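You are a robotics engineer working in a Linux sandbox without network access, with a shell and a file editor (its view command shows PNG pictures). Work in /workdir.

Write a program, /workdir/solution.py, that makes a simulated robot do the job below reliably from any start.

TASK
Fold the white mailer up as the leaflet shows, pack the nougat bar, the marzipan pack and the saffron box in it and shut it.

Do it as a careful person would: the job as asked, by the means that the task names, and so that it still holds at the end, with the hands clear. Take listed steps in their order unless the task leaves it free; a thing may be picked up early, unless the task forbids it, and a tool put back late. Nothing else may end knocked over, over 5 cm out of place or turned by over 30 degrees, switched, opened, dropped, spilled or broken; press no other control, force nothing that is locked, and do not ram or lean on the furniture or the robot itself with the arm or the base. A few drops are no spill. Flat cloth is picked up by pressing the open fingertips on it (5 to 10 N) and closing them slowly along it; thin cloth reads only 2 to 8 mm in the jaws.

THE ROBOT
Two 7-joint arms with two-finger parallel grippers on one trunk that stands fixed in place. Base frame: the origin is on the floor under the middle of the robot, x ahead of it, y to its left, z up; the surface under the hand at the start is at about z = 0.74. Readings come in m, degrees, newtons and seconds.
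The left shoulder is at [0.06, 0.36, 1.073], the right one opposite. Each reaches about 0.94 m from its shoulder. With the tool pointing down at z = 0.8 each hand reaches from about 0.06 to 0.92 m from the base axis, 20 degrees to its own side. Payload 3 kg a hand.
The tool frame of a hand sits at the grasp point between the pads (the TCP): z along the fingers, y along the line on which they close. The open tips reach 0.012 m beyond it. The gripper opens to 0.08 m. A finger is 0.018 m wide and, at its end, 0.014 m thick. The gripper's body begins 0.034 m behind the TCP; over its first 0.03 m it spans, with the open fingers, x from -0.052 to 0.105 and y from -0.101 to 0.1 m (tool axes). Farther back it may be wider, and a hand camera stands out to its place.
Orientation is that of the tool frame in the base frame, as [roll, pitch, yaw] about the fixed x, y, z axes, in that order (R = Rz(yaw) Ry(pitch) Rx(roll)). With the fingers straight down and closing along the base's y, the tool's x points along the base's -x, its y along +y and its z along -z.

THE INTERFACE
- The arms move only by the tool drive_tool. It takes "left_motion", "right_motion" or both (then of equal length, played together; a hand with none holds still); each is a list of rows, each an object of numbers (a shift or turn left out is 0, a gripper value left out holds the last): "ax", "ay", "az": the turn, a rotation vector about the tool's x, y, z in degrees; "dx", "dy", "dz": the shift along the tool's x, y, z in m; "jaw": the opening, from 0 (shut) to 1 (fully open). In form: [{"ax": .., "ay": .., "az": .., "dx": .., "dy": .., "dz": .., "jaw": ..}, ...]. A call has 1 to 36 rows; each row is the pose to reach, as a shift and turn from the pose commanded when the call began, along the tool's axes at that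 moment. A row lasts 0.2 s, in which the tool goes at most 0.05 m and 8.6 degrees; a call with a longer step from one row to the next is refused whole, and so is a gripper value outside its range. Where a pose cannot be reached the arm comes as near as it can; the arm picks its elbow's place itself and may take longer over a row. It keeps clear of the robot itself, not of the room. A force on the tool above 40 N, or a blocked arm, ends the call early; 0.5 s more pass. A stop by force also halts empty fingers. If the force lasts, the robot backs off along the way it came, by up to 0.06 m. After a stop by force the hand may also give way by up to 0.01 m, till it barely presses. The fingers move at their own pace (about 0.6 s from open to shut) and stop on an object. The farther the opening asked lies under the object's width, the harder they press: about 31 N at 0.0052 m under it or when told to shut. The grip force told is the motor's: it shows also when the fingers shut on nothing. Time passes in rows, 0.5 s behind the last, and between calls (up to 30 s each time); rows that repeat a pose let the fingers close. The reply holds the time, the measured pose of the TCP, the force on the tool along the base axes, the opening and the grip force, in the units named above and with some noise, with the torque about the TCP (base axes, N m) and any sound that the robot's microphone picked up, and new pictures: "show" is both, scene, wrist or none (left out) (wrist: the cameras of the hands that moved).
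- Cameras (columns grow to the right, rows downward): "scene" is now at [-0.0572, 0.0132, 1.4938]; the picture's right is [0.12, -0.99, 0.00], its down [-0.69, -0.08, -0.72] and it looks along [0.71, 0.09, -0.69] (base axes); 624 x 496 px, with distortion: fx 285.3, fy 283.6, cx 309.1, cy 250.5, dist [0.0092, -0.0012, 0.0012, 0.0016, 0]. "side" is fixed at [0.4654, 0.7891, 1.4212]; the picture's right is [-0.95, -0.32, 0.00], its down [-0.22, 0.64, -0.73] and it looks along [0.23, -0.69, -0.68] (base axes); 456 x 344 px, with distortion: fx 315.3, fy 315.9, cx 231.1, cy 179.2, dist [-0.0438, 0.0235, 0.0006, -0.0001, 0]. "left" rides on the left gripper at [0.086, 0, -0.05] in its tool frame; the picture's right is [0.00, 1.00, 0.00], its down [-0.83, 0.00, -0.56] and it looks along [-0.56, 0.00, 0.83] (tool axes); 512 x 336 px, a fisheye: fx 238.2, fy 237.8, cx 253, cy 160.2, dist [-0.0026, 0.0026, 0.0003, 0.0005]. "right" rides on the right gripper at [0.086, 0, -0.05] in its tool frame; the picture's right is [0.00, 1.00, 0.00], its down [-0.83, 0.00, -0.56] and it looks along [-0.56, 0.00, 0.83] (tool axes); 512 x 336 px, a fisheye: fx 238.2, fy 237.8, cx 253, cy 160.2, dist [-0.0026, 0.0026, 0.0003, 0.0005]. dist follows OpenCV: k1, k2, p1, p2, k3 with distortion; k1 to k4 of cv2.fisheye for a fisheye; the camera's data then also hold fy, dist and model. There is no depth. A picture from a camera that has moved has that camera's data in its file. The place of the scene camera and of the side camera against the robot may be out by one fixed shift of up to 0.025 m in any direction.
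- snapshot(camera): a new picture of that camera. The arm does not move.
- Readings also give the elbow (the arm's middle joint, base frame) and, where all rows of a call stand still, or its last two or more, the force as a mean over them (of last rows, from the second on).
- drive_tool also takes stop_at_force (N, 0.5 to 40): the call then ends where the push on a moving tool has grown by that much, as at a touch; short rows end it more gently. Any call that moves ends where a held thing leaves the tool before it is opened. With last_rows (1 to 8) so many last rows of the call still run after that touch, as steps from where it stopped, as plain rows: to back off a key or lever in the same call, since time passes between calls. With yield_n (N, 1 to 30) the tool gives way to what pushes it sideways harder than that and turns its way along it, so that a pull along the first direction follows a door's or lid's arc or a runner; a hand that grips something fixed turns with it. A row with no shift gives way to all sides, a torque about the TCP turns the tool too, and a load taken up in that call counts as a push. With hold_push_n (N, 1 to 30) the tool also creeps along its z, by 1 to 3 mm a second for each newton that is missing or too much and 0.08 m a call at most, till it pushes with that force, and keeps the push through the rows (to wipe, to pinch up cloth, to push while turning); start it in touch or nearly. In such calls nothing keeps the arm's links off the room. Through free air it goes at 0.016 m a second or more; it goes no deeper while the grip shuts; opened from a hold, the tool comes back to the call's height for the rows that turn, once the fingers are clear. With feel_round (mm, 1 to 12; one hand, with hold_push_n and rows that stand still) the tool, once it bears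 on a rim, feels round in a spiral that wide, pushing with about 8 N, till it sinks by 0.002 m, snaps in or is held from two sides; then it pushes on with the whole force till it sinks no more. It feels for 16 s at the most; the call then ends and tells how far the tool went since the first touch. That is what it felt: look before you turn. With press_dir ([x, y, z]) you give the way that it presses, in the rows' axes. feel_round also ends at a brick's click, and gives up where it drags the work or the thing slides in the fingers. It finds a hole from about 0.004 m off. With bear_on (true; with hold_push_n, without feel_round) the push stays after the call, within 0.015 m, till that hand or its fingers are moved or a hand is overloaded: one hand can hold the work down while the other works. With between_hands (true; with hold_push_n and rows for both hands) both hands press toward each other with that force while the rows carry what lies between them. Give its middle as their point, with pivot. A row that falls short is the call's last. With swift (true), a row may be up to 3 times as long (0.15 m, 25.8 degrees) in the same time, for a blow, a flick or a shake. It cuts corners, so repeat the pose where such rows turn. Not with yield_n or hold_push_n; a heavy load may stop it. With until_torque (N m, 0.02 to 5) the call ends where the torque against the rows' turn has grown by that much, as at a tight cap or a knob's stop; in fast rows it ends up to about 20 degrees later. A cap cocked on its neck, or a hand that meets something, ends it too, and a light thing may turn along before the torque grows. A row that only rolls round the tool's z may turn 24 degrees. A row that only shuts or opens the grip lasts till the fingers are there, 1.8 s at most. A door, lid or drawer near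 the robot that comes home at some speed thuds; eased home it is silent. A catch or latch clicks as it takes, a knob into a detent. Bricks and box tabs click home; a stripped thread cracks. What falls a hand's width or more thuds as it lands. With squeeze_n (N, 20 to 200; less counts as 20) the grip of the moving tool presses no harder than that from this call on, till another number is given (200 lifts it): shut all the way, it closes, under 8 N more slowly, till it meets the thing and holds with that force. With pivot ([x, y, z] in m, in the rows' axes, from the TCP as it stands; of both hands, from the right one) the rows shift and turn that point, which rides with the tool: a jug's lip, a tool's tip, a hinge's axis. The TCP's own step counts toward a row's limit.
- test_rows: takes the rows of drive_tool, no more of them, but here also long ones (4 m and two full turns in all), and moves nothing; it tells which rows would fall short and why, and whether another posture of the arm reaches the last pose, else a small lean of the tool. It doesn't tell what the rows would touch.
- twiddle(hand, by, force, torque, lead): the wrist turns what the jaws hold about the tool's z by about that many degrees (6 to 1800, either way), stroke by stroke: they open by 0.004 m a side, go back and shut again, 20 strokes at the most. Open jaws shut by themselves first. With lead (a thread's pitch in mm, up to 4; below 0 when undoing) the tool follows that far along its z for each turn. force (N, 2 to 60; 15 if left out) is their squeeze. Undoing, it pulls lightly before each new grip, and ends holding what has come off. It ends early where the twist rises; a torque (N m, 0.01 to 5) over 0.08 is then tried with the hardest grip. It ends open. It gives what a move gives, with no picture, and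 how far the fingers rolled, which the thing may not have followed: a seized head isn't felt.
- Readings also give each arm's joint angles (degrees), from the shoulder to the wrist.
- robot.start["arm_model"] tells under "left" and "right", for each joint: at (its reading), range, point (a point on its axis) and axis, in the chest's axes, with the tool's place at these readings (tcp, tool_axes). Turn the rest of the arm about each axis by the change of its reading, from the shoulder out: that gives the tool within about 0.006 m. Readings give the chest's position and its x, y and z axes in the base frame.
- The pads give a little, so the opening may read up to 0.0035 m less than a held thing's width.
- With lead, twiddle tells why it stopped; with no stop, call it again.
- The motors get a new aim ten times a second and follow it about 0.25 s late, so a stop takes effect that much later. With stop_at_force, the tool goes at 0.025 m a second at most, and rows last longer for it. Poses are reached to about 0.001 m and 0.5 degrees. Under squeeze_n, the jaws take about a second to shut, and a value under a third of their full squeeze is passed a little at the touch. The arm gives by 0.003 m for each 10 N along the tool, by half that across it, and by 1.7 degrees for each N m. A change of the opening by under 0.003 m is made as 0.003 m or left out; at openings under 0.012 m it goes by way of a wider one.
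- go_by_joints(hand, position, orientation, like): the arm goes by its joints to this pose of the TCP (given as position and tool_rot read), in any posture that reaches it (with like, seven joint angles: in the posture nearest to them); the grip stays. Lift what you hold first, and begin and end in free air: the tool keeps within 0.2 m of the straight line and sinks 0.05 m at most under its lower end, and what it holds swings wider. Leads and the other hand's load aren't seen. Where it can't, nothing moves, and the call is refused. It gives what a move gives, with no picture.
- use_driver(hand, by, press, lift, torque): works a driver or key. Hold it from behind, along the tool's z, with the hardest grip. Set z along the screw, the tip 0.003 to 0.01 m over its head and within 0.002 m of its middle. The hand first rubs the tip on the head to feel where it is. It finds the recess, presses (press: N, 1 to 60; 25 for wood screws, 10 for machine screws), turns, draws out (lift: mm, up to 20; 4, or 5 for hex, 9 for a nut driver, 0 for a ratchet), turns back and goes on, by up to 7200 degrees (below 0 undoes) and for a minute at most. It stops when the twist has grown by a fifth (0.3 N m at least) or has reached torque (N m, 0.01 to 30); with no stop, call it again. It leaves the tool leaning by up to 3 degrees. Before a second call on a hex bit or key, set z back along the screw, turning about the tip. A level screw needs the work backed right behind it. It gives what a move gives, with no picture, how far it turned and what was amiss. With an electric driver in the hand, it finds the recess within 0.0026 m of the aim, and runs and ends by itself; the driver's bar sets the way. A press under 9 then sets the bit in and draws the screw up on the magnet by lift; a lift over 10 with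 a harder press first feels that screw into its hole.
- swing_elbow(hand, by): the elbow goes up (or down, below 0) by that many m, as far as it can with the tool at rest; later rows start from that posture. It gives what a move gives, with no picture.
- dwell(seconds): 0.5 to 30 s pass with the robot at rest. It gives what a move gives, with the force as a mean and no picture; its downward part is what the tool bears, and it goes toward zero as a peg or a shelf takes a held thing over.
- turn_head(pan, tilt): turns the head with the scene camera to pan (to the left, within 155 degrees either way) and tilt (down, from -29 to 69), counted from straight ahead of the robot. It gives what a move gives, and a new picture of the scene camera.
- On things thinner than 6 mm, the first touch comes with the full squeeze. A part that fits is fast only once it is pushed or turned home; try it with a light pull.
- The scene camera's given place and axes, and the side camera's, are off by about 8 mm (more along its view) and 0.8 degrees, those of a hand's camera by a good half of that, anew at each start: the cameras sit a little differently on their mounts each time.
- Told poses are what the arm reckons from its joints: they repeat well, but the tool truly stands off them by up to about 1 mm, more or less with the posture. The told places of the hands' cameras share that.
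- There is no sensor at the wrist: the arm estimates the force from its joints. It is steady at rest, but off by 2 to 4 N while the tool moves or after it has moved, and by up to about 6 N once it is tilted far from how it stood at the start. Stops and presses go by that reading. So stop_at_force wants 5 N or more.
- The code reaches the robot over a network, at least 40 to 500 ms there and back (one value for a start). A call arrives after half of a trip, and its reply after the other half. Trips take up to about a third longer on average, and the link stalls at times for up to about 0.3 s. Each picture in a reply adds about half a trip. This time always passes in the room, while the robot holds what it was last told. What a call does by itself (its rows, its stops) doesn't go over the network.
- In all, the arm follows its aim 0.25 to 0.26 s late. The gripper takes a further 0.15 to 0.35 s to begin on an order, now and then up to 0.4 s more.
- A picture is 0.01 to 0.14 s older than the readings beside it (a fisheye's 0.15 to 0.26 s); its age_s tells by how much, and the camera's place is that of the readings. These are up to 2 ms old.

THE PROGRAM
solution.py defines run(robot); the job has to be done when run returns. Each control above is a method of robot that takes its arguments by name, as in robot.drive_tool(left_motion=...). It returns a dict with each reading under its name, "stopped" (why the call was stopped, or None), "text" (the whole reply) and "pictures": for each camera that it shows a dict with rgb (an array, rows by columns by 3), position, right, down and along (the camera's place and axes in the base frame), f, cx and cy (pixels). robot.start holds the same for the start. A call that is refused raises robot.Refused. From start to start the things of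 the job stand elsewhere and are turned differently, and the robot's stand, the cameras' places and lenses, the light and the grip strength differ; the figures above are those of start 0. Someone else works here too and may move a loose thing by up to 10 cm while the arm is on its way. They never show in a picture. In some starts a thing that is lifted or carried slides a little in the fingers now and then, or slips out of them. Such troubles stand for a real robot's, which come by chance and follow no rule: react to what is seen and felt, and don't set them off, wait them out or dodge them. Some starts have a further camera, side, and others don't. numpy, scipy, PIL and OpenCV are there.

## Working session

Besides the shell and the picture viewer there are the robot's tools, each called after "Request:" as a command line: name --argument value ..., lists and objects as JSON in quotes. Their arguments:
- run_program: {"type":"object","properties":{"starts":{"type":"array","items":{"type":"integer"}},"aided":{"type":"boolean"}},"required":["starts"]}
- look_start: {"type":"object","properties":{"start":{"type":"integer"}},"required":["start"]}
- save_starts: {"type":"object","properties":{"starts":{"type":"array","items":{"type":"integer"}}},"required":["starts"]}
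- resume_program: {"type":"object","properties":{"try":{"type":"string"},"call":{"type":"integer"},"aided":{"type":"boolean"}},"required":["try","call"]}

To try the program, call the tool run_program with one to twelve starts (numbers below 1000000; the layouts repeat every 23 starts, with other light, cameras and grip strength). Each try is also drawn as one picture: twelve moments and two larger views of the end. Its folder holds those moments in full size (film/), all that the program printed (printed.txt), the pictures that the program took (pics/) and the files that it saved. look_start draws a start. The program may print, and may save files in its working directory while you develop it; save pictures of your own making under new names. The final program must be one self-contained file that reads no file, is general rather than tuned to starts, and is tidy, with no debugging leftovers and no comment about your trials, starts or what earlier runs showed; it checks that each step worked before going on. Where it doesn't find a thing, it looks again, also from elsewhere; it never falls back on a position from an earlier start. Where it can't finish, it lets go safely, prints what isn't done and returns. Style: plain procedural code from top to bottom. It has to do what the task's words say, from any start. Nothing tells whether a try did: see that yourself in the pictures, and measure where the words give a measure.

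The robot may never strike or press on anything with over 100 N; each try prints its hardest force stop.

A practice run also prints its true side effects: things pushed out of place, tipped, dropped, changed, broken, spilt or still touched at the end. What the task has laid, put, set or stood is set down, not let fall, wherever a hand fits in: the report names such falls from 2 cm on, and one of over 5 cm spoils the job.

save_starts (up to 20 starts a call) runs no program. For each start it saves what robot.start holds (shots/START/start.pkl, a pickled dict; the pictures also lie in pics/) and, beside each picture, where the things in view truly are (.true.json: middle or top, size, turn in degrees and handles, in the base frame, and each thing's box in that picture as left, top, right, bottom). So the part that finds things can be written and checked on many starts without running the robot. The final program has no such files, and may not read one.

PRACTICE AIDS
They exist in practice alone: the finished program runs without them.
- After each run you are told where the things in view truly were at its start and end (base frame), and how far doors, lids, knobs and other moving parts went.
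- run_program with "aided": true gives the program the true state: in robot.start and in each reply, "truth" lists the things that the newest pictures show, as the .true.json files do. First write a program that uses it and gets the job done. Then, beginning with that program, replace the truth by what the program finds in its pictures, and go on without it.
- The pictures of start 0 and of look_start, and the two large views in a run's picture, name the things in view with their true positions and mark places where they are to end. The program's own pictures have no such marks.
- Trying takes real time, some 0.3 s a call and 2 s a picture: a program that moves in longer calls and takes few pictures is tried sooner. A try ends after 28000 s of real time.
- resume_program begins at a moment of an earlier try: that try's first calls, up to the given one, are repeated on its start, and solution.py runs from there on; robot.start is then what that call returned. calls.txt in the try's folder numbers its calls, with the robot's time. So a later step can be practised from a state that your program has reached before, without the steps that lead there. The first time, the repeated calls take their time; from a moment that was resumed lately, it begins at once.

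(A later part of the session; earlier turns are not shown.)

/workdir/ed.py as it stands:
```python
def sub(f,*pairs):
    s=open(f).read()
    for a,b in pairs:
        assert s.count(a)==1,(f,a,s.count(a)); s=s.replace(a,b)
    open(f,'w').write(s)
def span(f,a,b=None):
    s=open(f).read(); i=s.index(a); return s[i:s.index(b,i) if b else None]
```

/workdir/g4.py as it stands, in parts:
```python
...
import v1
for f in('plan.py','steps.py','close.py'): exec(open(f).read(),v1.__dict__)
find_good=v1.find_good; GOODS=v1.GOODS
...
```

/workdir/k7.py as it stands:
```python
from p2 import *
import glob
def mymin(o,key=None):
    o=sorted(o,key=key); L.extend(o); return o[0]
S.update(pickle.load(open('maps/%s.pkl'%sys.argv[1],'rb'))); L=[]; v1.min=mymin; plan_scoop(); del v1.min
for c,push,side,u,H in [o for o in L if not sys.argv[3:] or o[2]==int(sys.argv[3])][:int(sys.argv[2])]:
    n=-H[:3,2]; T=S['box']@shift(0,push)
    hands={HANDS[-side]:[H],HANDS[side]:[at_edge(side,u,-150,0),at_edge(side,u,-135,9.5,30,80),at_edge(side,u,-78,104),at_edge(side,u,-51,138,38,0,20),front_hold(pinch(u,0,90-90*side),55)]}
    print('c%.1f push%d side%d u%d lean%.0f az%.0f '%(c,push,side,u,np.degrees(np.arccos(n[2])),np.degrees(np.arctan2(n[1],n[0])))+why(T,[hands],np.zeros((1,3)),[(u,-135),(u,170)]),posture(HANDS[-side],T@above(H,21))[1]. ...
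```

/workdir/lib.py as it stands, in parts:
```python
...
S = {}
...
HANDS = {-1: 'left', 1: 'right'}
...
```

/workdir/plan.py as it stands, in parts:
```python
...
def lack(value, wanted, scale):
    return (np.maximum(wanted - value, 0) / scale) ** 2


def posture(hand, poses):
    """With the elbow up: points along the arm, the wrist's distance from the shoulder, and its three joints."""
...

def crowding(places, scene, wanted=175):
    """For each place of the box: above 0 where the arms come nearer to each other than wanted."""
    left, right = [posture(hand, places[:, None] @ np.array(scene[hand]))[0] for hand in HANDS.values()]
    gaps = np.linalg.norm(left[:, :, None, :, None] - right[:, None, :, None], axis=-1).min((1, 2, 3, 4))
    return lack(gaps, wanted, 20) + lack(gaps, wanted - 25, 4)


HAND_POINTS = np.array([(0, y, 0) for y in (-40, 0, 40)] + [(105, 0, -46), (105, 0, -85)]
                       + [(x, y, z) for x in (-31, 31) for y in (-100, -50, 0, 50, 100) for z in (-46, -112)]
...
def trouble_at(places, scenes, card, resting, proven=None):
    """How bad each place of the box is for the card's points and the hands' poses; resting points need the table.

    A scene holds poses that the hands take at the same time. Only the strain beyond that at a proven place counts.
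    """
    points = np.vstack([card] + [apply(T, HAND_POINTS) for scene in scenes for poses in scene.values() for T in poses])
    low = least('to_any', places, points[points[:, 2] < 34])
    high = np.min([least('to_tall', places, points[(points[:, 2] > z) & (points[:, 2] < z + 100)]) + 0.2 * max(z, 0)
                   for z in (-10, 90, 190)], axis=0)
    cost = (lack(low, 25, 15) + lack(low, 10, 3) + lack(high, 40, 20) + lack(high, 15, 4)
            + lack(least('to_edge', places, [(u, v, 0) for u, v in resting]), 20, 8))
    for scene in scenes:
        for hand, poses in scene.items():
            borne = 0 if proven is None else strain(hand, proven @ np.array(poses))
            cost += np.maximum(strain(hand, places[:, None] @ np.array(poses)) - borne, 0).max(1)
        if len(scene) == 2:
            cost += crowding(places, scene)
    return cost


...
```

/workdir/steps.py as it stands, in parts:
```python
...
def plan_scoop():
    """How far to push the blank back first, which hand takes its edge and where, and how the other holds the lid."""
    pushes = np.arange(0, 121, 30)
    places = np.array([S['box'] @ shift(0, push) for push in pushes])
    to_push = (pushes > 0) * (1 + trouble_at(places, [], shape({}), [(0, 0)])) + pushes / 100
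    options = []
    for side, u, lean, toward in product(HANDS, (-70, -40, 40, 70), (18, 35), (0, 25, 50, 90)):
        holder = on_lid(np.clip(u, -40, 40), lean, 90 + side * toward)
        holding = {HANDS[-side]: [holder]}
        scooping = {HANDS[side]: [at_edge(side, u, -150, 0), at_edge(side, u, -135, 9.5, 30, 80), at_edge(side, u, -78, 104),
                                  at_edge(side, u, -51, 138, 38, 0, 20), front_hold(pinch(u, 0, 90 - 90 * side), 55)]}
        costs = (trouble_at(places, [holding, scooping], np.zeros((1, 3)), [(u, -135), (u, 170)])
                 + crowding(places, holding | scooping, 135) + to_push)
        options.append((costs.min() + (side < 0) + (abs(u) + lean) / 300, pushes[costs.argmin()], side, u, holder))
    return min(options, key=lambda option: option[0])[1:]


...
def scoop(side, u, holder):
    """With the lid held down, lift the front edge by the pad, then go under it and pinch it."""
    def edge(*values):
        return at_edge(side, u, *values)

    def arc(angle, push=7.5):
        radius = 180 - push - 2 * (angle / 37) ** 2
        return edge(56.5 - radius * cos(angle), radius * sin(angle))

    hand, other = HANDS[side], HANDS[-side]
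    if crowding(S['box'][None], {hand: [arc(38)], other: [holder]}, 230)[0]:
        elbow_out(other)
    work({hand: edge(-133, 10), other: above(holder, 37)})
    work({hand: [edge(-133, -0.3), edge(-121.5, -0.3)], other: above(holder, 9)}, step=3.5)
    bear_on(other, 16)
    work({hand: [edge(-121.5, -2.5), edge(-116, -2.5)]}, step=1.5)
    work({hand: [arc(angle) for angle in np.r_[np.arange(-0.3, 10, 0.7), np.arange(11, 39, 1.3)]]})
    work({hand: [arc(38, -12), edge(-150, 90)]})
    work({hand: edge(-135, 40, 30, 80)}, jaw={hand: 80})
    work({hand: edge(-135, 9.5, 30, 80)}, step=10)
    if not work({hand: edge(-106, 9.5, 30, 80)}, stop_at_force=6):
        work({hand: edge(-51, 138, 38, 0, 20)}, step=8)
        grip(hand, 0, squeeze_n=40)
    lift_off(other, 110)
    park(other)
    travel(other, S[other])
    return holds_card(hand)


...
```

```bash
cd /workdir && python3 - <<'E'
from ed import *
sub('plan.py',
(span('plan.py','def crowding','HAND_POINTS = '),'''def arm_gaps(places, scene):
    """For each place of the box, how near the arms come to each other."""
    left, right = [posture(hand, places[:, None] @ np.array(scene[hand]))[0] for hand in HANDS.values()]
    return np.linalg.norm(left[:, :, None, :, None] - right[:, None, :, None], axis=-1).min((1, 2, 3, 4))


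'''),
("            cost += crowding(places, scene)\n","            gaps = arm_gaps(places, scene)\n            cost += lack(gaps, 175, 20) + lack(gaps, 150, 4)\n"))
sub('steps.py',
("""        costs = (trouble_at(places, [holding, scooping], np.zeros((1, 3)), [(u, -135), (u, 170)])
                 + crowding(places, holding | scooping, 135) + to_push)
""","""        gaps = arm_gaps(places, holding | scooping)
        costs = (trouble_at(places, [holding, scooping], np.zeros((1, 3)), [(u, -135), (u, 170)])
                 + lack(gaps, 190, 50) + lack(gaps, 110, 4) + to_push)
"""),
("if crowding(S['box'][None], {hand: [arc(38)], other: [holder]}, 230)[0]:","if arm_gaps(S['box'][None], {hand: [arc(38)], other: [holder]})[0] < 230:"))
E
for l in 2 3 6 8 10 11 12 14 16 17; do echo -n "L$l "; python3 k7.py $l 1; done; ./mk
```

```text
L2 c0.8 push0 side1 u70 lean35 az180 gap0:156 636.0
L3 c8.1 push0 side-1 u40 lean18 az0 l0.0:6.8(sp316 tw-65 be2 ro-185 x398 f701) 677.0
L6 c1.9 push0 side1 u70 lean35 az180 gap0:129 611.0
L8 c1.4 push0 side1 u-40 lean18 az90 r0.4:1.1(sp524 tw83 be24 ro-211 x426 f516) 389.0
L10 c8.0 push0 side1 u-70 lean35 az140 r0.4:7.2(sp595 tw-132 be6 ro48 x556 f555) 651.0
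L11 c2.6 push0 side1 u70 lean35 az180 r0.4:2.3(sp662 tw35 be68 ro-220 x686 f819) 442.0
L12 c0.7 push0 side1 u-70 lean18 az90  462.0
L14 c0.8 push0 side1 u-40 lean35 az90  362.0
L16 c3.0 push0 side1 u70 lean35 az180 gap0:117 644.0
L17 c0.7 push0 side1 u-40 lean35 az115 gap0:172 616.0
```

Request:
run_program --starts '[6,16,17,1]' --aided true

```text
start 6: the program ran to its end; ended at 657 s after 325 calls; force stops 0; side effects: none; picture: runs/099_start6/film.png
truly, at the start (base frame, m): white mailer middle [0.555, 0.249, 0.741], turned -98.0 degrees; nougat bar middle [0.699, -0.276, 0.754], turned -156.0 degrees; white mailer inside top [0.559, 0.249, 0.743], turned -98.0 degrees; marzipan pack middle [0.664, -0.198, 0.755], turned -156.0 degrees; saffron box middle [0.629, -0.12, 0.754], turned -156.0 degrees; goods tray middle [0.664, -0.198, 0.746], turned -156.0 degrees; white mailer front wall middle [0.466, 0.261, 0.741], turned to 0.0 degrees (shut 90.0, open 0.0); white mailer left front ear middle [0.483, 0.38, 0.741], turned to -0.0 degrees (shut 90.0, open 0.0); white mailer left outer wall middle [0.572, 0.38, 0.741], turned to -0.0 degrees (shut 90.0, open 0.0); white mailer back wall middle [0.644, 0.237, 0.741], turned to -0.0 degrees (shut 90.0, open 0.0); white mailer left wall top middle [0.577, 0.416, 0.741], turned to 0.0 degrees (shut 90.0, open 0.0); white mailer right front ear middle [0.451, 0.142, 0.741], turned to -0.0 degrees (shut 90.0, open 0.0); white mailer left back ear middle [0.659, 0.356, 0.741], turned to 0.0 degrees (shut 90.0, open 0.0); white mailer right outer wall middle [0.538, 0.118, 0.741], turned to -0.0 degrees (shut 90.0, open 0.0); white mailer left inner wall middle [0.582, 0.452, 0.741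], turned to 0.0 degrees (shut 90.0, open 0.0); white mailer right back ear middle [0.627, 0.118, 0.741], turned to 0.0 degrees (shut 90.0, open 0.0)
truly, at the end (base frame, m): white mailer middle [0.573, 0.101, 0.741], turned -90.0 degrees; nougat bar middle [0.579, 0.098, 0.769], turned -91.0 degrees; white mailer inside top [0.577, 0.101, 0.743], turned -90.0 degrees; marzipan pack middle [0.57, 0.136, 0.752], turned 179.0 degrees; saffron box middle [0.578, 0.058, 0.751], turned 180.0 degrees; white mailer right wall top middle [0.573, 0.006, 0.808], turned to 92.7 degrees (shut 90.0, open 0.0); white mailer right lid wing middle [0.572, 0.013, 0.791], turned to 88.9 degrees (shut 90.0, open 0.0); white mailer lid middle [0.575, 0.101, 0.815], turned to 83.4 degrees (shut 90.0, open 0.0); white mailer right inner wall middle [0.573, 0.01, 0.775], turned to 86.7 degrees (shut 90.0, open 0.0); white mailer right outer wall middle [0.573, 0.002, 0.775], turned to 89.6 degrees (shut 90.0, open 0.0); white mailer right front ear middle [0.541, 0.006, 0.774], turned to 89.5 degrees (shut 90.0, open 0.0); white mailer right back ear middle [0.604, 0.006, 0.774], turned to 89.5 degrees (shut 90.0, open 0.0); white mailer tuck flap middle [0.52, 0.101, 0.792], turned to 95.2 degrees (shut 90.0, open 0.0); white mailer front wall middle [0.516, 0.101, 0.775], turned to 89.4 degrees (shut 90.0, open 0.0); white mailer back wall middle [0.63, 0.101, 0.775], turned to 89.6 degrees (shut 90.0, open 0.0); white mailer left wall top middle [0.573, 0.196, 0.808], turned to 90.8 degrees (shut 90.0, open 0.0)
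truly, parts that move: white mailer front wall turns from 90 (shut) to 0 (open) degrees: 0 at the start, 0 to 152.5 on the way, 89.4 at the end; white mailer left front ear turns from 90 (shut) to 0 (open) degrees: -0 at the start, -38.2 to 162.1 on the way, 89.5 at the end; white mailer left outer wall turns from 90 (shut) to 0 (open) degrees: -0 at the start, -0 to 90.4 on the way, 89.6 at the end; white mailer back wall turns from 90 (shut) to 0 (open) degrees: -0 at the start, -0 to 92.4 on the way, 89.6 at the end; white mailer left wall top turns from 90 (shut) to 0 (open) degrees: 0 at the start, 0 to 90.9 on the way, 90.8 at the end; white mailer right front ear turns from 90 (shut) to 0 (open) degrees: -0 at the start, -38.2 to 171.9 on the way, 89.5 at the end; white mailer left back ear turns from 90 (shut) to 0 (open) degrees: 0 at the start, 0 to 122.4 on the way, 89.5 at the end; white mailer right outer wall turns from 90 (shut) to 0 (open) degrees: -0 at the start, -0.1 to 90.4 on the way, 89.6 at the end

start 16: the program ran to its end; ended at 610 s after 312 calls; force stops 0; side effects: none; picture: runs/099_start16/film.png
truly, at the start (base frame, m): white mailer middle [0.499, 0.045, 0.741], turned -124.0 degrees; nougat bar middle [0.481, -0.235, 0.754], turned 59.0 degrees; white mailer inside top [0.502, 0.043, 0.743], turned -124.0 degrees; marzipan pack middle [0.554, -0.278, 0.755], turned 59.0 degrees; saffron box middle [0.627, -0.322, 0.754], turned 59.0 degrees; white mailer front wall middle [0.425, 0.096, 0.741], turned to 0.0 degrees (shut 90.0, open 0.0); white mailer back wall middle [0.574, -0.005, 0.741], turned to -0.0 degrees (shut 90.0, open 0.0); goods tray middle [0.554, -0.278, 0.746], turned 59.0 degrees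; white mailer left outer wall middle [0.573, 0.155, 0.741], turned to -0.0 degrees (shut 90.0, open 0.0); white mailer left front ear middle [0.493, 0.194, 0.741], turned to -0.0 degrees (shut 90.0, open 0.0); white mailer right outer wall middle [0.425, -0.064, 0.741], turned to -0.0 degrees (shut 90.0, open 0.0); white mailer right front ear middle [0.358, -0.004, 0.741], turned to -0.0 degrees (shut 90.0, open 0.0); white mailer left back ear middle [0.64, 0.095, 0.741], turned to 0.0 degrees (shut 90.0, open 0.0); white mailer left wall top middle [0.594, 0.185, 0.741], turned to 0.0 degrees (shut 90.0, open 0.0); white mailer right back ear middle [0.505, -0.104, 0.741], turned to 0.0 degrees (shut 90.0, open 0.0); white mailer right wall top middle [0.404, -0.095, 0.741], turned to 0.0 degrees (shut 90.0, open 0.0)
truly, at the end (base frame, m): white mailer middle [0.53, 0.061, 0.741], turned -87.0 degrees; nougat bar middle [0.537, 0.062, 0.769], turned 95.0 degrees; white mailer inside top [0.534, 0.061, 0.743], turned -87.0 degrees; marzipan pack middle [0.528, 0.095, 0.752], turned 3.0 degrees; saffron box middle [0.544, 0.025, 0.751], turned 5.0 degrees; white mailer right wall top middle [0.535, -0.034, 0.808], turned to 93.8 degrees (shut 90.0, open 0.0); white mailer lid middle [0.53, 0.061, 0.807], turned to 90.1 degrees (shut 90.0, open 0.0); white mailer right lid wing middle [0.535, -0.026, 0.782], turned to 89.1 degrees (shut 90.0, open 0.0); white mailer right inner wall middle [0.535, -0.03, 0.775], turned to 85.6 degrees (shut 90.0, open 0.0); white mailer right outer wall middle [0.535, -0.037, 0.775], turned to 89.6 degrees (shut 90.0, open 0.0); white mailer right front ear middle [0.503, -0.035, 0.774], turned to 89.5 degrees (shut 90.0, open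 0.0); white mailer right back ear middle [0.566, -0.032, 0.773], turned to 89.5 degrees (shut 90.0, open 0.0); white mailer tuck flap middle [0.476, 0.058, 0.776], turned to 89.5 degrees (shut 90.0, open 0.0); white mailer front wall middle [0.473, 0.058, 0.775], turned to 89.2 degrees (shut 90.0, open 0.0); white mailer back wall middle [0.586, 0.064, 0.775], turned to 91.1 degrees (shut 90.0, open 0.0); white mailer left wall top middle [0.525, 0.156, 0.808], turned to 93.8 degrees (shut 90.0, open 0.0)
truly, parts that move: white mailer front wall turns from 90 (shut) to 0 (open) degrees: 0 at the start, 0 to 150.8 on the way, 89.2 at the end; white mailer back wall turns from 90 (shut) to 0 (open) degrees: -0 at the start, -0 to 91.6 on the way, 91.1 at the end; white mailer left outer wall turns from 90 (shut) to 0 (open) degrees: -0 at the start, -0 to 90.4 on the way, 89.6 at the end; white mailer left front ear turns from 90 (shut) to 0 (open) degrees: -0 at the start, -32.8 to 161.4 on the way, 89.5 at the end; white mailer right outer wall turns from 90 (shut) to 0 (open) degrees: -0 at the start, -0 to 90.4 on the way, 89.6 at the end; white mailer right front ear turns from 90 (shut) to 0 (open) degrees: -0 at the start, -32.8 to 172 on the way, 89.5 at the end; white mailer left back ear turns from 90 (shut) to 0 (open) degrees: 0 at the start, 0 to 123.3 on the way, 89.5 at the end; white mailer left wall top turns from 90 (shut) to 0 (open) degrees: 0 at the start, 0 to 94.9 on the way, 93.8 at the end

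start 17: the program ran to its end; ended at 263 s after 126 calls; force stops 0; side effects: none; picture: runs/099_start17/film.png
truly, at the start (base frame, m): white mailer middle [0.501, 0.309, 0.741], turned -67.0 degrees; nougat bar middle [0.732, -0.16, 0.754], turned -103.0 degrees; white mailer inside top [0.505, 0.311, 0.743], turned -67.0 degrees; marzipan pack middle [0.649, -0.14, 0.755], turned -103.0 degrees; saffron box middle [0.566, -0.121, 0.754], turned -103.0 degrees; white mailer back wall middle [0.585, 0.344, 0.741], turned to -0.0 degrees (shut 90.0, open 0.0); white mailer right outer wall middle [0.552, 0.187, 0.741], turned to -0.0 degrees (shut 90.0, open 0.0); white mailer right back ear middle [0.63, 0.232, 0.741], turned to 0.0 degrees (shut 90.0, open 0.0); goods tray middle [0.649, -0.14, 0.746], turned -103.0 degrees; white mailer front wall middle [0.419, 0.274, 0.741], turned to 0.0 degrees (shut 90.0, open 0.0); white mailer right wall top middle [0.567, 0.153, 0.741], turned to 0.0 degrees (shut 90.0, open 0.0); white mailer right front ear middle [0.466, 0.164, 0.741], turned to -0.0 degrees (shut 90.0, open 0.0); white mailer lid middle [0.666, 0.378, 0.741], turned to -0.0 degrees (shut 90.0, open 0.0); white mailer right lid wing middle [0.709, 0.275, 0.741], turned to 0.0 degrees (shut 90.0, open 0.0); white mailer left back ear middle [0.537, 0.454, 0.741], turned to 0.0 degrees (shut 90.0, open 0.0); white mailer right inner wall middle [0.581, 0.12, 0.741], turned to 0.0 degrees (shut 90.0, open 0.0)
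truly, at the end (base frame, m): white mailer middle [0.553, 0.336, 0.751], turned -67.0 degrees; nougat bar middle [0.732, -0.16, 0.754], turned -103.0 degrees; white mailer inside top [0.557, 0.338, 0.752], turned -67.0 degrees; marzipan pack middle [0.649, -0.14, 0.755], turned -103.0 degrees; saffron box middle [0.566, -0.121, 0.754], turned -103.0 degrees; white mailer front wall middle [0.471, 0.302, 0.766], turned to 0.7 degrees (shut 90.0, open 0.0); white mailer right front ear middle [0.519, 0.192, 0.766], turned to -0.0 degrees (shut 90.0, open 0.0); white mailer right outer wall middle [0.604, 0.215, 0.751], turned to 0.2 degrees (shut 90.0, open 0.0); white mailer left front ear middle [0.426, 0.413, 0.766], turned to -0.0 degrees (shut 90.0, open 0.0); white mailer right wall top middle [0.618, 0.181, 0.751], turned to -0.2 degrees (shut 90.0, open 0.0); white mailer right inner wall middle [0.632, 0.147, 0.751], turned to -0.1 degrees (shut 90.0, open 0.0); white mailer back wall middle [0.635, 0.371, 0.742], turned to 9.6 degrees (shut 90.0, open 0.0); white mailer left outer wall middle [0.502, 0.458, 0.751], turned to 0.2 degrees (shut 90.0, open 0.0); white mailer right back ear middle [0.68, 0.26, 0.742], turned to 0.0 degrees (shut 90.0, open 0.0); white mailer left wall top middle [0.487, 0.492, 0.751], turned to -0.2 degrees (shut 90.0, open 0.0); white mailer left back ear middle [0.587, 0.481, 0.742], turned to 0.0 degrees (shut 90.0, open 0.0)
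truly, parts that move: white mailer back wall turns from 90 (shut) to 0 (open) degrees: -0 at the start, -0 to 32.6 on the way, 9.6 at the end; white mailer right outer wall turns from 90 (shut) to 0 (open) degrees: -0 at the start, -0 to 0.2 on the way, 0.2 at the end; white mailer right back ear turns from 90 (shut) to 0 (open) degrees: 0 at the start, 0 to 0 on the way, 0 at the end; white mailer front wall turns from 90 (shut) to 0 (open) degrees: 0 at the start, 0 to 12 on the way, 0.7 at the end; white mailer right wall top turns from 90 (shut) to 0 (open) degrees: 0 at the start, -0.2 to 0 on the way, -0.2 at the end; white mailer right front ear turns from 90 (shut) to 0 (open) degrees: -0 at the start, -0 to -0 on the way, -0 at the end; white mailer lid turns from 90 (shut) to 0 (open) degrees: -0 at the start, -2.2 to 0.4 on the way, 0.1 at the end; white mailer right lid wing turns from 90 (shut) to 0 (open) degrees: 0 at the start, 0 to 0.1 on the way, 0.1 at the end

start 1: the program ran to its end; ended at 590 s after 296 calls; force stops 0; side effects: none; picture: runs/099_start1/film.png
truly, at the start (base frame, m): white mailer middle [0.532, 0.142, 0.741], turned -85.0 degrees; nougat bar middle [0.654, -0.223, 0.754], turned -86.0 degrees; white mailer inside top [0.536, 0.142, 0.743], turned -85.0 degrees; marzipan pack middle [0.57, -0.229, 0.755], turned -86.0 degrees; saffron box middle [0.485, -0.235, 0.754], turned -86.0 degrees; white mailer left outer wall middle [0.521, 0.273, 0.741], turned to -0.0 degrees (shut 90.0, open 0.0); white mailer front wall middle [0.442, 0.134, 0.741], turned to 0.0 degrees (shut 90.0, open 0.0); white mailer left front ear middle [0.433, 0.254, 0.741], turned to -0.0 degrees (shut 90.0, open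 0.0); white mailer left wall top middle [0.518, 0.31, 0.741], turned to 0.0 degrees (shut 90.0, open 0.0); white mailer back wall middle [0.622, 0.149, 0.741], turned to -0.0 degrees (shut 90.0, open 0.0); white mailer left back ear middle [0.61, 0.269, 0.741], turned to 0.0 degrees (shut 90.0, open 0.0); white mailer left inner wall middle [0.515, 0.346, 0.741], turned to 0.0 degrees (shut 90.0, open 0.0); white mailer right front ear middle [0.454, 0.015, 0.741], turned to -0.0 degrees (shut 90.0, open 0.0); white mailer right outer wall middle [0.543, 0.01, 0.741], turned to -0.0 degrees (shut 90.0, open 0.0); goods tray middle [0.57, -0.229, 0.746], turned -86.0 degrees; white mailer right back ear middle [0.63, 0.03, 0.741], turned to 0.0 degrees (shut 90.0, open 0.0)
truly, at the end (base frame, m): white mailer middle [0.593, 0.078, 0.741], turned -91.0 degrees; nougat bar middle [0.599, 0.077, 0.769], turned -91.0 degrees; white mailer inside top [0.597, 0.078, 0.743], turned -91.0 degrees; marzipan pack middle [0.593, 0.113, 0.752], turned 179.0 degrees; saffron box middle [0.6, 0.04, 0.751], turned 179.0 degrees; white mailer right wall top middle [0.593, -0.017, 0.808], turned to 90.7 degrees (shut 90.0, open 0.0); white mailer lid middle [0.594, 0.078, 0.807], turned to 90.8 degrees (shut 90.0, open 0.0); white mailer right lid wing middle [0.594, -0.009, 0.782], turned to 89.1 degrees (shut 90.0, open 0.0); white mailer right inner wall middle [0.593, -0.013, 0.775], turned to 88.7 degrees (shut 90.0, open 0.0); white mailer right outer wall middle [0.593, -0.02, 0.775], turned to 89.6 degrees (shut 90.0, open 0.0); white mailer right front ear middle [0.561, -0.017, 0.774], turned to 89.5 degrees (shut 90.0, open 0.0); white mailer right back ear middle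 [0.623, -0.017, 0.773], turned to 89.5 degrees (shut 90.0, open 0.0); white mailer tuck flap middle [0.54, 0.079, 0.775], turned to 88.9 degrees (shut 90.0, open 0.0); white mailer front wall middle [0.537, 0.079, 0.775], turned to 89.3 degrees (shut 90.0, open 0.0); white mailer back wall middle [0.649, 0.078, 0.775], turned to 91.0 degrees (shut 90.0, open 0.0); white mailer left wall top middle [0.594, 0.173, 0.808], turned to 90.9 degrees (shut 90.0, open 0.0)
truly, parts that move: white mailer left outer wall turns from 90 (shut) to 0 (open) degrees: -0 at the start, -0 to 90.4 on the way, 89.6 at the end; white mailer front wall turns from 90 (shut) to 0 (open) degrees: 0 at the start, 0 to 151.7 on the way, 89.3 at the end; white mailer left front ear turns from 90 (shut) to 0 (open) degrees: -0 at the start, -35.6 to 161.2 on the way, 89.5 at the end; white mailer left wall top turns from 90 (shut) to 0 (open) degrees: 0 at the start, -0.1 to 96 on the way, 90.9 at the end; white mailer back wall turns from 90 (shut) to 0 (open) degrees: -0 at the start, -0 to 91.1 on the way, 91 at the end; white mailer left back ear turns from 90 (shut) to 0 (open) degrees: 0 at the start, 0 to 120.2 on the way, 89.5 at the end; white mailer left inner wall turns from 90 (shut) to 0 (open) degrees: 0 at the start, 0 to 106.7 on the way, 88.5 at the end; white mailer right front ear turns from 90 (shut) to 0 (open) degrees: -0 at the start, -35.6 to 171.9 on the way, 89.5 at the end
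solution.py:1602: UserWarning: Optimal rotation is not uniquely or poorly defined for the given sets of vectors.
  P,Q=np.array(P),np.array(Q); R=Rotation.align_vectors(Q-Q.mean(0),P-P.mean(0))[0].as_matrix()
```

```bash
cd /workdir && ./lq 099; wc -l solution.py
```

```text
== 099_start1
9 survey [532 142] -85 err [-0.2 -0.1] 0.1 [ 5.4  3.9  8.8 -0.1 -0.1 -0.2] [-2.   0.4 -2.2 -0.3  0.2 -0. ]
9 plan 0 1 70 [-0.6  0.   0.8]
31 slide [570  80] -20
74 slide [572 126] -85
90 slide [565  30] -15
107 close_left_side ok 93/112 was [ 2 -1] 1 err [2.7 4.8] -0.4 tilt [1 1] est 0  L=-26 lFE=82(-3) lO=20
133 slide [580 150] 100
142 slide [580 150] 100
177 slide [594  76] -90
293 END
296 end l[-399  -77  280] F[ 1 -1  1] w40 r[ 90  -8 216] F[-2  0  0] w0 box [1 0 0] [0 0 0] | FW=89 L=91 TF=89 rW=89 mar[-35  -1  12] saf[38  7 11] nou[ 1  6 29]
== 099_start16
9 survey [499  45] -124 err [0.1 0.2] -0.0 [ 1.6  5.9 -7.9  0.2  0.1 -0.1] [-0.3 -4.4  2.7  0.1 -0.   0.1]
9 plan 0 1 70 [-0.6  0.   0.8]
31 slide [570 104] -20
74 slide [560 102] -75
90 slide [553  30] -15
99 take_flap ok 141/163 was [0 0] -1 err [ 4.9 -1.9] 0.1   FW=90 L=-36 lFE=82(-4)
122 close_left_side ok 55/70 was [-1  2] -0 err [-1.1  0.1] -0.8   FW=88 L=-14 lT=80(+10) lI=100(-10)
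128 fold_flap ok 75/81 was [-1  1] -0 err [-0.5  0.2] -0.4   FW=88 L=-56 lT=80(+10) lI=100(-10)
129 slide [580 150] 100
138 slide [580 150] 100
168 slide [546  64] -90
198 good saffron box 0.65 [ 627 -322  754] (array([-9.7,  2.6]), 88)
264 tuck_wings ok 63/109 was [ -3 -10] -3 err [-1.7 -1.4] -0.6   rI=87(+3)
274 shut_lid ok 52/63 was [ 0 32] -0 err [-0.3 -0.5] -0.3   FW=90 L=8(+52) TF=82(+3) rT=95(-5) rI=85(+5) rW=50(-3)
277 tuck_flap FAIL 10/48 was [0 0] -0 err [-0.2 -0.4] -0.1   FW=90 L=11(+50) TF=96(-11) lT=95(-5) rT=95(-5) rI=85(+5) rW=50(-3)
309 END
312 end l[-399   11  281] F[-4  1  0] w40 r[ 90 -11 215] F[ 1  0 -1] w0 box [0 1 0] [0 0 0] | FW=89 L=90 TF=90 lT=94 rT=94 rI=86 rW=89 mar[-34   0  12] saf[37 12 11] nou[ 0  7 29]
== 099_start17
9 survey [502 309] -67 err [-0.5  0.8] -0.1 [-2.5  3.2 -4.4  0.4 -0.1  0. ] [-0.9 -1.2 -0.4  0.2  0.2  0.2]
9 plan 0 1 -40 [-0.2  0.5  0.8]
28 plan 0 1 40 [-0.4  0.4  0.8]
32 take_blank ok 195/296 was [ 0 -4] 1 err [-1.1  0.3] 0.1 tilt [-9  0] est 0  BW=10(-10)
47 plan 0 1 40 [-0.4  0.4  0.8]
51 take_blank ok 191/298 was [ 1 -8] 0 err [ 0.4 -0.3] 0.5 tilt [-9  0] est 0  BW=10(-10)
66 plan 0 1 40 [-0.4  0.4  0.8]
70 take_blank ok 194/298 was [  1 -11] 0 err [-1.   0.7] -0.0 tilt [-9  0] est 0  BW=10(-10)
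85 plan 0 1 40 [-0.4  0.4  0.8]
89 take_blank ok 194/297 was [  0 -10] -0 err [-1.1  0.8] -0.1 tilt [-10   0] est 0  BW=10(-10)
104 plan 0 1 40 [-0.4  0.4  0.8]
108 take_blank ok 194/297 was [ -1 -11] -0 err [-1.4  1. ] -0.1 tilt [-10   0] est 0  BW=10(-10)
123 TROUBLE in take_blank the front wall could not be picked up
126 end l[-379  132  278] F[-1  1  0] w0 r[ 41 -75  89] F[-2  0 -1] w80 box [ 1 10  9] [-9  0  0] | BW=10
== 099_start6
9 survey [555 249] -98 err [-0.5  0.4] -0.0 [-1.7 -1.9  7.8  0.   0.3 -0.3] [-4.5  3.7  1.4 -0.7 -0.2  0.3]
9 plan 0 1 70 [-0.6  0.   0.8]
31 slide [570  92] -20
74 slide [596 210] -85
90 slide [565  78] -15
99 take_flap ok 125/165 was [ 1 -3] 0 err [ 3.5 -0.8] -0.1 tilt [0 3] est 0  FW=90 L=-36(-12) rO=3(-3)
107 close_left_side ok 92/109 was [ 3 -1] 1 err [7.9 3.3] 0.5 tilt [1 1] est 0  L=-27 lBE=62(-6) lO=5(+4)
131 close_left_side ok 68/80 was [1 0] -1 err [-0.2  0.7] -0.6   FW=88 L=-12 lT=80(+10) lI=101(-11)
137 fold_flap ok 63/65 was [-1  1] -0 err [-2.7  1.2] -0.1   FW=88 L=-56(+3) lT=80(+10) lI=101(-11)
138 slide [580 150] 100
147 slide [580 150] 100
177 slide [570 100] -90
322 TROUBLE in shut_lid the lid does not stay shut
325 end l[-400  -52  280] F[0 0 0] w40 r[ 91  -9 214] F[-3  2  0] w0 box [0 2 0] [0 0 0] | FW=89 L=83 TF=95 rI=87 rW=89 mar[-35  -3  12] saf[43  5 11] nou[ 3  6 29]
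1681 solution.py
```

View /workdir/runs/099_start17/film.png

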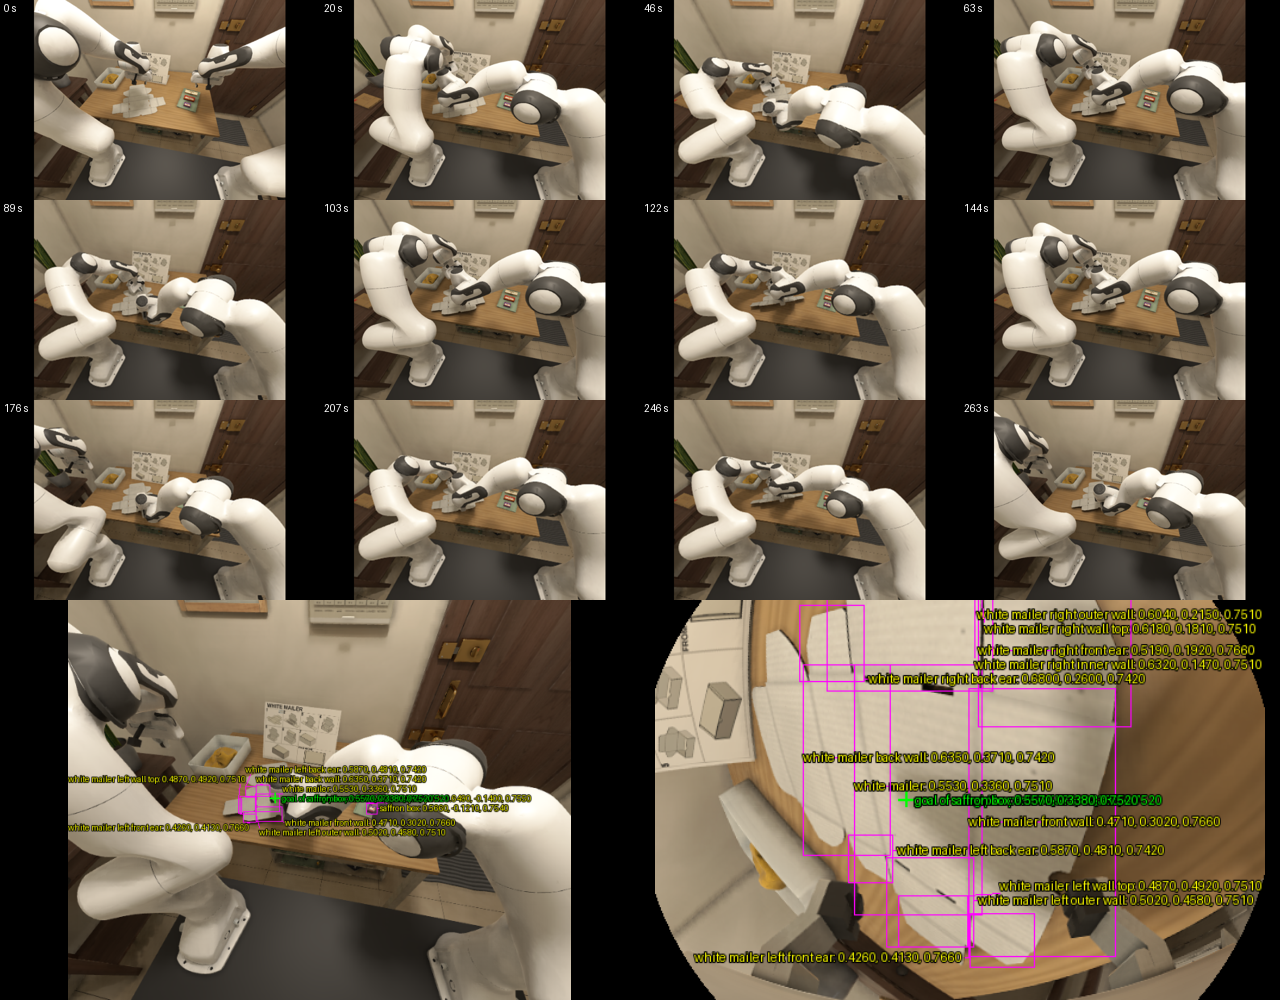

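```bash
cd /workdir && sed -n 4,40p runs/099_start17/moves.txt | cut -c1-200; echo; grep -E "tuck|shut_lid|press_lid|leave_wing|crush" runs/099_start6/moves.txt | cut -c1-110,170-260 | head -70; grep -E "shut_lid|tuck|fold_wings" runs/099_start6/log.txt | cut -c1-200
```

```text
10 swing/take_blank l[-40 171 173] F[-1  2  0] w0 r[ -41 -101  132] F[ 0 -1  0] w60 [  8  37 -25  90  32  90  21] [ 56  47  10  77 -11  55 -43] 
14 travel/elbow_out l[-39 171 174] F[-2  2 -1] w0 r[ -39 -102  133] F[ 0  0 -1] w60 [-56  52  59  91 -17  84  53] [ 56  46  10  78 -11  55 -43] 
15 scoop/take_blank l[-40 169  39] F[-2  1  0] w0 r[ -41 -103   12] F[ 0  0 -1] w60 [-51  62  50  90 -23  74  51] [ 58  58   9  75 -13  45 -41] 
16 scoop/take_blank l[-40 170  11] F[-1  1  0] w0 r[-40 -91   3] F[ 1 -3  2] w60 [-50  65  49  89 -25  72  51] [ 57  62   9  70 -13  46 -42] 
17 bear_on/scoop l[-40 170   8] F[-3 -5 16] w0 r[-40 -92   3] F[ 1 -1  2] w60 [-50  66  48  88 -24  72  50] [ 57  62   9  71 -13  46 -42] 
18 scoop/take_blank l[-40 170   8] F[-2 -3 15] w0 r[-41 -90   2] F[  4 -11   7] w61 [-50  66  48  88 -25  72  50] [ 57  63   9  69 -13  48 -43] 
19 scoop/take_blank l[-40 173   8] F[ 0  2 17] w0 r[-41 -55 106] F[ -1 -10   2] w61 [-50  66  48  88 -25  72  50] [ 56  58  10  61 -12  60 -46] 
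20 scoop/take_blank l[-40 173   8] F[ 0  2 17] w0 r[-41 -52 110] F[  1 -11   3] w61 [-50  66  48  88 -25  72  50] [ 56  58  10  60 -12  61 -46] 
21 scoop/take_blank l[-40 173   8] F[ 0  3 14] w0 r[ -40 -120   92] F[-1  0 -1] w60 [-50  66  48  88 -24  72  50] [ 58  47   9  83 -12  48 -41] 
22 scoop/take_blank l[-40 173   8] F[ 0  2 17] w0 r[ -39 -100   60] F[-1  0  0] w80 [-50  66  48  88 -24  72  50] [ 76  48 -14  93 -34  21 -13] 
23 scoop/take_blank l[-40 173   8] F[ 0  2 15] w0 r[ -40 -101   30] F[-2  0  0] w80 [-50  66  48  88 -24  72  50] [ 76  52 -14  92 -34  19 -12] 
24 scoop/take_blank l[-40 173   8] F[ 0  2 15] w0 r[-40 -76  31] F[-2  1 -1] w80 [-50  66  48  88 -24  72  50] [ 73  55 -12  87 -33  21 -15] stopped in row 1 (right hand): the force on the tool change
25 lift_off/scoop l[-41 170 110] F[-1  3  0] w0 r[-40 -76  30] F[-2  1 -1] w80 [-54  56  54  92 -20  79  52] [ 73  55 -12  86 -33  21 -15] 
26 swing/park l[-362  172  281] F[-1  1  0] w0 r[-40 -76  30] F[-1  0  0] w80 [-109   32   81  113  -35   66  -14] [ 73  55 -12  86 -33  21 -15] 
27 travel/scoop l[-361  172  281] F[1 0 0] w0 r[-40 -76  30] F[-2  1  0] w80 [-39   8   2 115  -1  58 -37] [ 73  55 -12  86 -33  21 -15] 
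28 lift_off/take_blank l[-361  172  281] F[0 0 0] w0 r[-40 -77  90] F[-2  0 -1] w80 [-39   8   2 115  -1  58 -37] [ 72  47 -11  90 -33  24 -18] 
29 swing/take_blank l[ 40 169 172] F[-2  2  0] w0 r[  40 -102  131] F[-1  0  1] w60 [-17  30  12 100  28  68  52] [ 50  37  10  94 -10  47 -48] 
33 travel/elbow_out l[ 39 165 172] F[-3  1  0] w0 r[  42 -106  131] F[ 0 -1  0] w60 [-50  42  50 101   1  63  68] [ 50  37  10  94 -10  47 -48] 
34 scoop/take_blank l[ 41 170  40] F[-1  2  0] w0 r[  40 -102   12] F[ 0 -1  0] w60 [-43  55  42  98  -4  54  65] [ 52  51   8  90 -13  38 -45] 
35 scoop/take_blank l[ 40 170  12] F[-2  2  0] w0 r[ 40 -92   3] F[ 0 -5  2] w60 [-41  58  40  96  -4  52  64] [ 51  54   8  86 -13  39 -46] 
36 bear_on/scoop l[ 40 170   8] F[-4 -4 15] w0 r[ 40 -92   3] F[-1 -3  2] w60 [-41  59  40  96  -4  52  64] [ 52  54   8  86 -13  39 -46] 
37 scoop/take_blank l[ 40 171   8] F[-3 -1 15] w0 r[ 39 -90   2] F[  2 -13   8] w61 [-41  59  40  96  -4  52  64] [ 51  54   8  85 -13  40 -46] 
38 scoop/take_blank l[ 40 173   8] F[-2  4 16] w0 r[ 39 -54 106] F[  3 -13   4] w61 [-41  59  40  96  -4  52  64] [ 49  48  10  79 -12  52 -50] 
39 scoop/take_blank l[ 40 173   8] F[-2  4 16] w0 r[ 39 -52 109] F[  3 -13   6] w61 [-41  59  40  96  -4  52  64] [ 49  48  10  78 -11  53 -50] 
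40 scoop/take_blank l[ 40 174   8] F[-2  5 15] w0 r[  40 -120   92] F[ 1  0 -2] w60 [-41  59  40  96  -4  52  64] [ 52  40   9  96 -12  42 -45] 
41 scoop/take_blank l[ 40 174   8] F[-2  5 15] w0 r[  40 -100   61] F[-1  0  1] w80 [-41  59  40  96  -4  52  64] [ 75  43 -18 106 -37  12 -13] 
42 scoop/take_blank l[ 40 173   8] F[-2  5 16] w0 r[  40 -100   30] F[-3  0  1] w80 [-41  59  40  96  -4  52  64] [ 75  47 -19 104 -38  10 -11] 
43 scoop/take_blank l[ 40 174   8] F[-2  5 16] w0 r[ 39 -75  30] F[-1  0 -1] w80 [-41  59  40  96  -4  52  64] [ 71  49 -16  99 -36  12 -14] stopped in row 1 (right hand): the force on the tool change
44 lift_off/scoop l[ 40 169 109] F[-1  2 -1] w0 r[ 40 -75  30] F[0 0 0] w80 [-45  48  45 100   0  58  66] [ 71  49 -16  99 -36  12 -14] 
45 swing/park l[-366  165  280] F[-1  0 -1] w0 r[ 40 -75  30] F[-1  0 -1] w80 [-91  14  56 114 -14  59 -28] [ 71  49 -16  99 -36  12 -14] 
46 travel/scoop l[-366  165  280] F[1 1 0] w0 r[ 40 -75  30] F[-1 -1 -1] w80 [-38   8   0 114   0  58 -38] [ 71  49 -16  99 -36  12 -14] 
47 lift_off/take_blank l[-366  165  280] F[1 1 0] w0 r[ 41 -76  89] F[-2  1 -1] w80 [-38   8   0 114   0  58 -38] [ 70  41 -14 103 -36  16 -18] 
48 swing/take_blank l[ 40 171 173] F[-2  1 -1] w0 r[  39 -103  132] F[ 0  0 -1] w60 [-16  31  10  98  28  70  51] [ 50  38  10  93 -11  48 -47] 
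52 travel/elbow_out l[ 41 164 173] F[-3  2  0] w0 r[  38 -111  132] F[ 0  0 -1] w60 [-50  44  52  99  -1  64  69] [ 50  38  10  93 -11  48 -47] 
53 scoop/take_blank l[ 40 170  40] F[-2  2  1] w0 r[  40 -103   11] F[0 1 0] w60 [-44  57  44  96  -6  55  66] [ 51  52   8  88 -13  39 -46] 
54 scoop/take_blank l[ 40 170  13] F[-2  3  1] w0 r[ 40 -93   2] F[ 1 -5  4] w61 [-42  60  42  95  -7  53  65] [ 51  54   8  84 -13  40 -46] 
55 bear_on/scoop l[ 40 170   8] F[-4 -4 17] w0 r[ 40 -93   2] F[ 1 -4  4] w60 [-42  60  41  94  -7  53  65] [ 51  55   8  84 -13  40 -46] 

265 crush_flap/play l[-165  -11  208] F[-1 -1 -4] w40 r[142  15 236] F[-3 -1 -1] w64 [  57   -2  -48  144   93
266 crush_flap/play l[-165  -11  208] F[-1  1 -3] w40 r[  0  77 239] F[-2  1  0] w64 [  57   -2  -48  144   93
267 crush_flap/play l[-165  -11  209] F[-1  1 -3] w40 r[  0  70 162] F[ 0 -1  7] w64 [  57   -3  -48  144   93
268 crush_flap/play l[-165  -11  208] F[-1  1 -4] w40 r[  0  48 145] F[-1  1  1] w44 [  57   -2  -48  144   93
269 crush_flap/play l[-165  -11  208] F[-1  1 -4] w40 r[  0  54 145] F[-1 -1  2] w32 [  57   -2  -48  144   93
270 crush_flap/play l[-165  -11  208] F[-1  1 -4] w40 r[  0  58 144] F[ 0 -2  0] w23 [  57   -3  -48  144   93
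271 crush_flap/play l[-165  -11  208] F[-1  1 -4] w40 r[  0  43 145] F[-1  0  2] w56 [  57   -3  -48  144   93
272 crush_flap/play l[-165  -11  208] F[ 0  1 -4] w40 r[  0  43 224] F[-1 -1 -1] w56 [  57   -3  -48  144   93
273 crush_flap/play l[-165  -11  208] F[ 0  1 -4] w40 r[142  14 176] F[-2 -1  0] w56 [  57   -3  -48  144   93
274 swing/tuck_wings l[-174   55  141] F[ 1  1 -3] w40 r[175  55 140] F[-3 -2 -1] w40 [  33   37  -44  110   7
278 tuck_wings/shut_lid l[-140   55  140] F[ 1  0 -2] w40 r[139  56 141] F[-2 -3 -2] w40 [  35   37  -42  110 
279 tuck_wings/shut_lid l[-94  54 140] F[ 0  0 -2] w40 r[ 94  54 141] F[-1 -2 -2] w40 [  39   36  -41  111   7
280 tuck_wings/shut_lid l[-85  56 139] F[ 0  1 -1] w40 r[ 85  57 141] F[-1 -2 -2] w40 [  31   46  -37   92   6
281 tuck_wings/shut_lid l[-86   6  95] F[1 2 0] w40 r[84  7 96] F[-2 -2  1] w40 [  44   32  -39  122   78   66
282 tuck_wings/shut_lid l[-91   6  95] F[ 2  1 -1] w40 r[88  6 96] F[-4 -1 -1] w40 [  44   32  -39  122   78  
283 leave_wing/shut_lid l[-91   6  95] F[ 2  1 -2] w40 r[156   8 141] F[-4 -2 -2] w40 [  44   32  -39  122   7
284 swing/tuck_flap l[-91   6  95] F[ 1  1 -2] w40 r[ 12 -31 170] F[0 2 0] w43 [  44   32  -39  122   78   66 
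287 tuck_flap/shut_lid l[-90  10  95] F[ 1  0 -3] w40 r[ 12 -24 121] F[-2  0  2] w39 [  44   32  -39  122   78
288 leave_wing/tuck_flap l[-155   11  140] F[ 1  2 -4] w40 r[ 12 -25 121] F[ 0 -1  1] w42 [  41   27  -45  123
289 tuck_flap/shut_lid l[-155   11  140] F[ 1  1 -3] w40 r[ 12 -23  86] F[0 1 2] w42 [  41   27  -45  123   69
290 tuck_flap/shut_lid l[-155   11  140] F[ 1  1 -3] w40 r[ 12 -38  95] F[0 2 2] w60 [  41   27  -45  123   69
291 tuck_flap/shut_lid l[-155   11  140] F[ 1  1 -3] w40 r[ 11 -41  78] F[-1  0  6] w60 [  41   27  -45  123  
292 lift_off/shut_lid l[-155   12  140] F[ 1  1 -3] w40 r[ 13 -41 116] F[-1  2  0] w60 [  41   27  -45  123   
293 swing/press_lid l[-155   11  140] F[ 1  1 -3] w40 r[ -1 -35 120] F[-1 -1 -1] w0 [  41   27  -45  123   69 
294 press_lid/shut_lid l[-155   11  140] F[ 1  1 -3] w40 r[  0 -35  83] F[0 1 3] w0 [  41   27  -45  123   69 (right hand): the force on the tool changed by as much as was asked; the commanded pose now
295 swing/shut_lid l[-155   11  140] F[ 0  1 -2] w40 r[ 91 -10 213] F[-1  1 -1] w0 [  41   27  -45  123   69  
299 swing/press_lid l[-400  -53  282] F[ 0  1 -1] w40 r[ -1 -35 120] F[-1  0  1] w0 [ 10 -10 -26 134  -6  54 -
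300 press_lid/shut_lid l[-399  -53  282] F[ 1  1 -1] w40 r[  0 -34  83] F[-1  1  3] w0 [ 10 -10 -26 134  -6  5ht hand): the force on the tool changed by as much as was asked; the commanded pose now lie
301 swing/shut_lid l[-399  -53  282] F[ 1  0 -1] w40 r[ 91 -11 214] F[-1  1  0] w0 [ 10 -10 -26 134  -6  54 -1
305 swing/press_lid l[-400  -55  280] F[ 1  0 -1] w40 r[  0 -36 120] F[0 0 0] w0 [ 10 -10 -26 135  -5  54 -13]
306 press_lid/shut_lid l[-400  -55  280] F[ 1  0 -2] w40 r[  0 -34  83] F[-1  0  3] w0 [ 10 -10 -26 135  -5  5ht hand): the force on the tool changed by as much as was asked; the commanded pose now lie
307 swing/shut_lid l[-400  -55  280] F[ 1  0 -1] w40 r[ 90 -10 213] F[-2  2 -1] w0 [ 10 -10 -26 135  -5  54 -1
311 swing/press_lid l[-400  -51  280] F[ 1 -1 -1] w40 r[  0 -36 120] F[0 1 0] w0 [ 10 -10 -26 135  -5  54 -13]
312 press_lid/shut_lid l[-400  -51  280] F[1 0 0] w40 r[  0 -35  83] F[0 1 2] w0 [ 10 -10 -26 135  -5  54 -13]d): the force on the tool changed by as much as was asked; the commanded pose now lies on t
313 swing/shut_lid l[-400  -51  280] F[ 1 -1  0] w40 r[ 90 -11 214] F[-1  0 -1] w0 [ 10 -10 -26 135  -5  54 -1
317 swing/press_lid l[-400  -52  280] F[0 0 0] w40 r[ -1 -36 120] F[0 0 0] w0 [ 10 -10 -26 135  -5  54 -13] [ 
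318 press_lid/shut_lid l[-400  -52  280] F[1 0 0] w40 r[  0 -35  83] F[-1  1  3] w0 [ 10 -10 -26 135  -5  54 -hand): the force on the tool changed by as much as was asked; the commanded pose now lies o
319 swing/shut_lid l[-399  -51  280] F[0 0 0] w40 r[ 90 -10 214] F[-2  1 -1] w0 [ 10 -10 -26 135  -5  54 -13] 
264 fold_wings ok 100/120 was [0 0] 1 err [-0.6 -0.9] 0.4   rT=93(-3) rI=87(+3) 
277 tuck_wings ok 84/98 was [-1 -3] 0 err [-1.2 -0.6] -0.2   rT=93(-3) rI=87(+3) 
286 tuck_flap ok 66/70 was [0 2] -0 err [-0.5 -1.1] -0.0   FW=90 L=43 
298 shut_lid ok 86/87 was [-1  3] 0 err [-0.6 -0.7] -0.1   FW=89 L=82(-3) TF=97(-7) rT=93(-3) rI=87(+3) 
304 shut_lid ok 86/87 was [-1 -1] -0 err [-0.5 -0.4] -0.1   FW=89 L=83 TF=96(-6) rT=93(-3) rI=87(+3) 
310 shut_lid ok 98/99 was [0 0] -0 err [-0.2 -2. ] 0.2   FW=89 L=83 TF=95(-5) rT=93(-3) rI=87(+3) 
316 shut_lid ok 98/101 was [ 0 -2] 0 err [-0.3 -1.3] -0.0   FW=89 L=83 TF=95(-5) rT=93(-3) rI=87(+3) 
322 shut_lid ok 98/100 was [ 0 -1] -0 err [-0.3 -1.7] -0.1   FW=89 L=83 TF=95(-5) rT=93(-3) rI=87(+3) 
322 TROUBLE in shut_lid the lid does not stay shut
```

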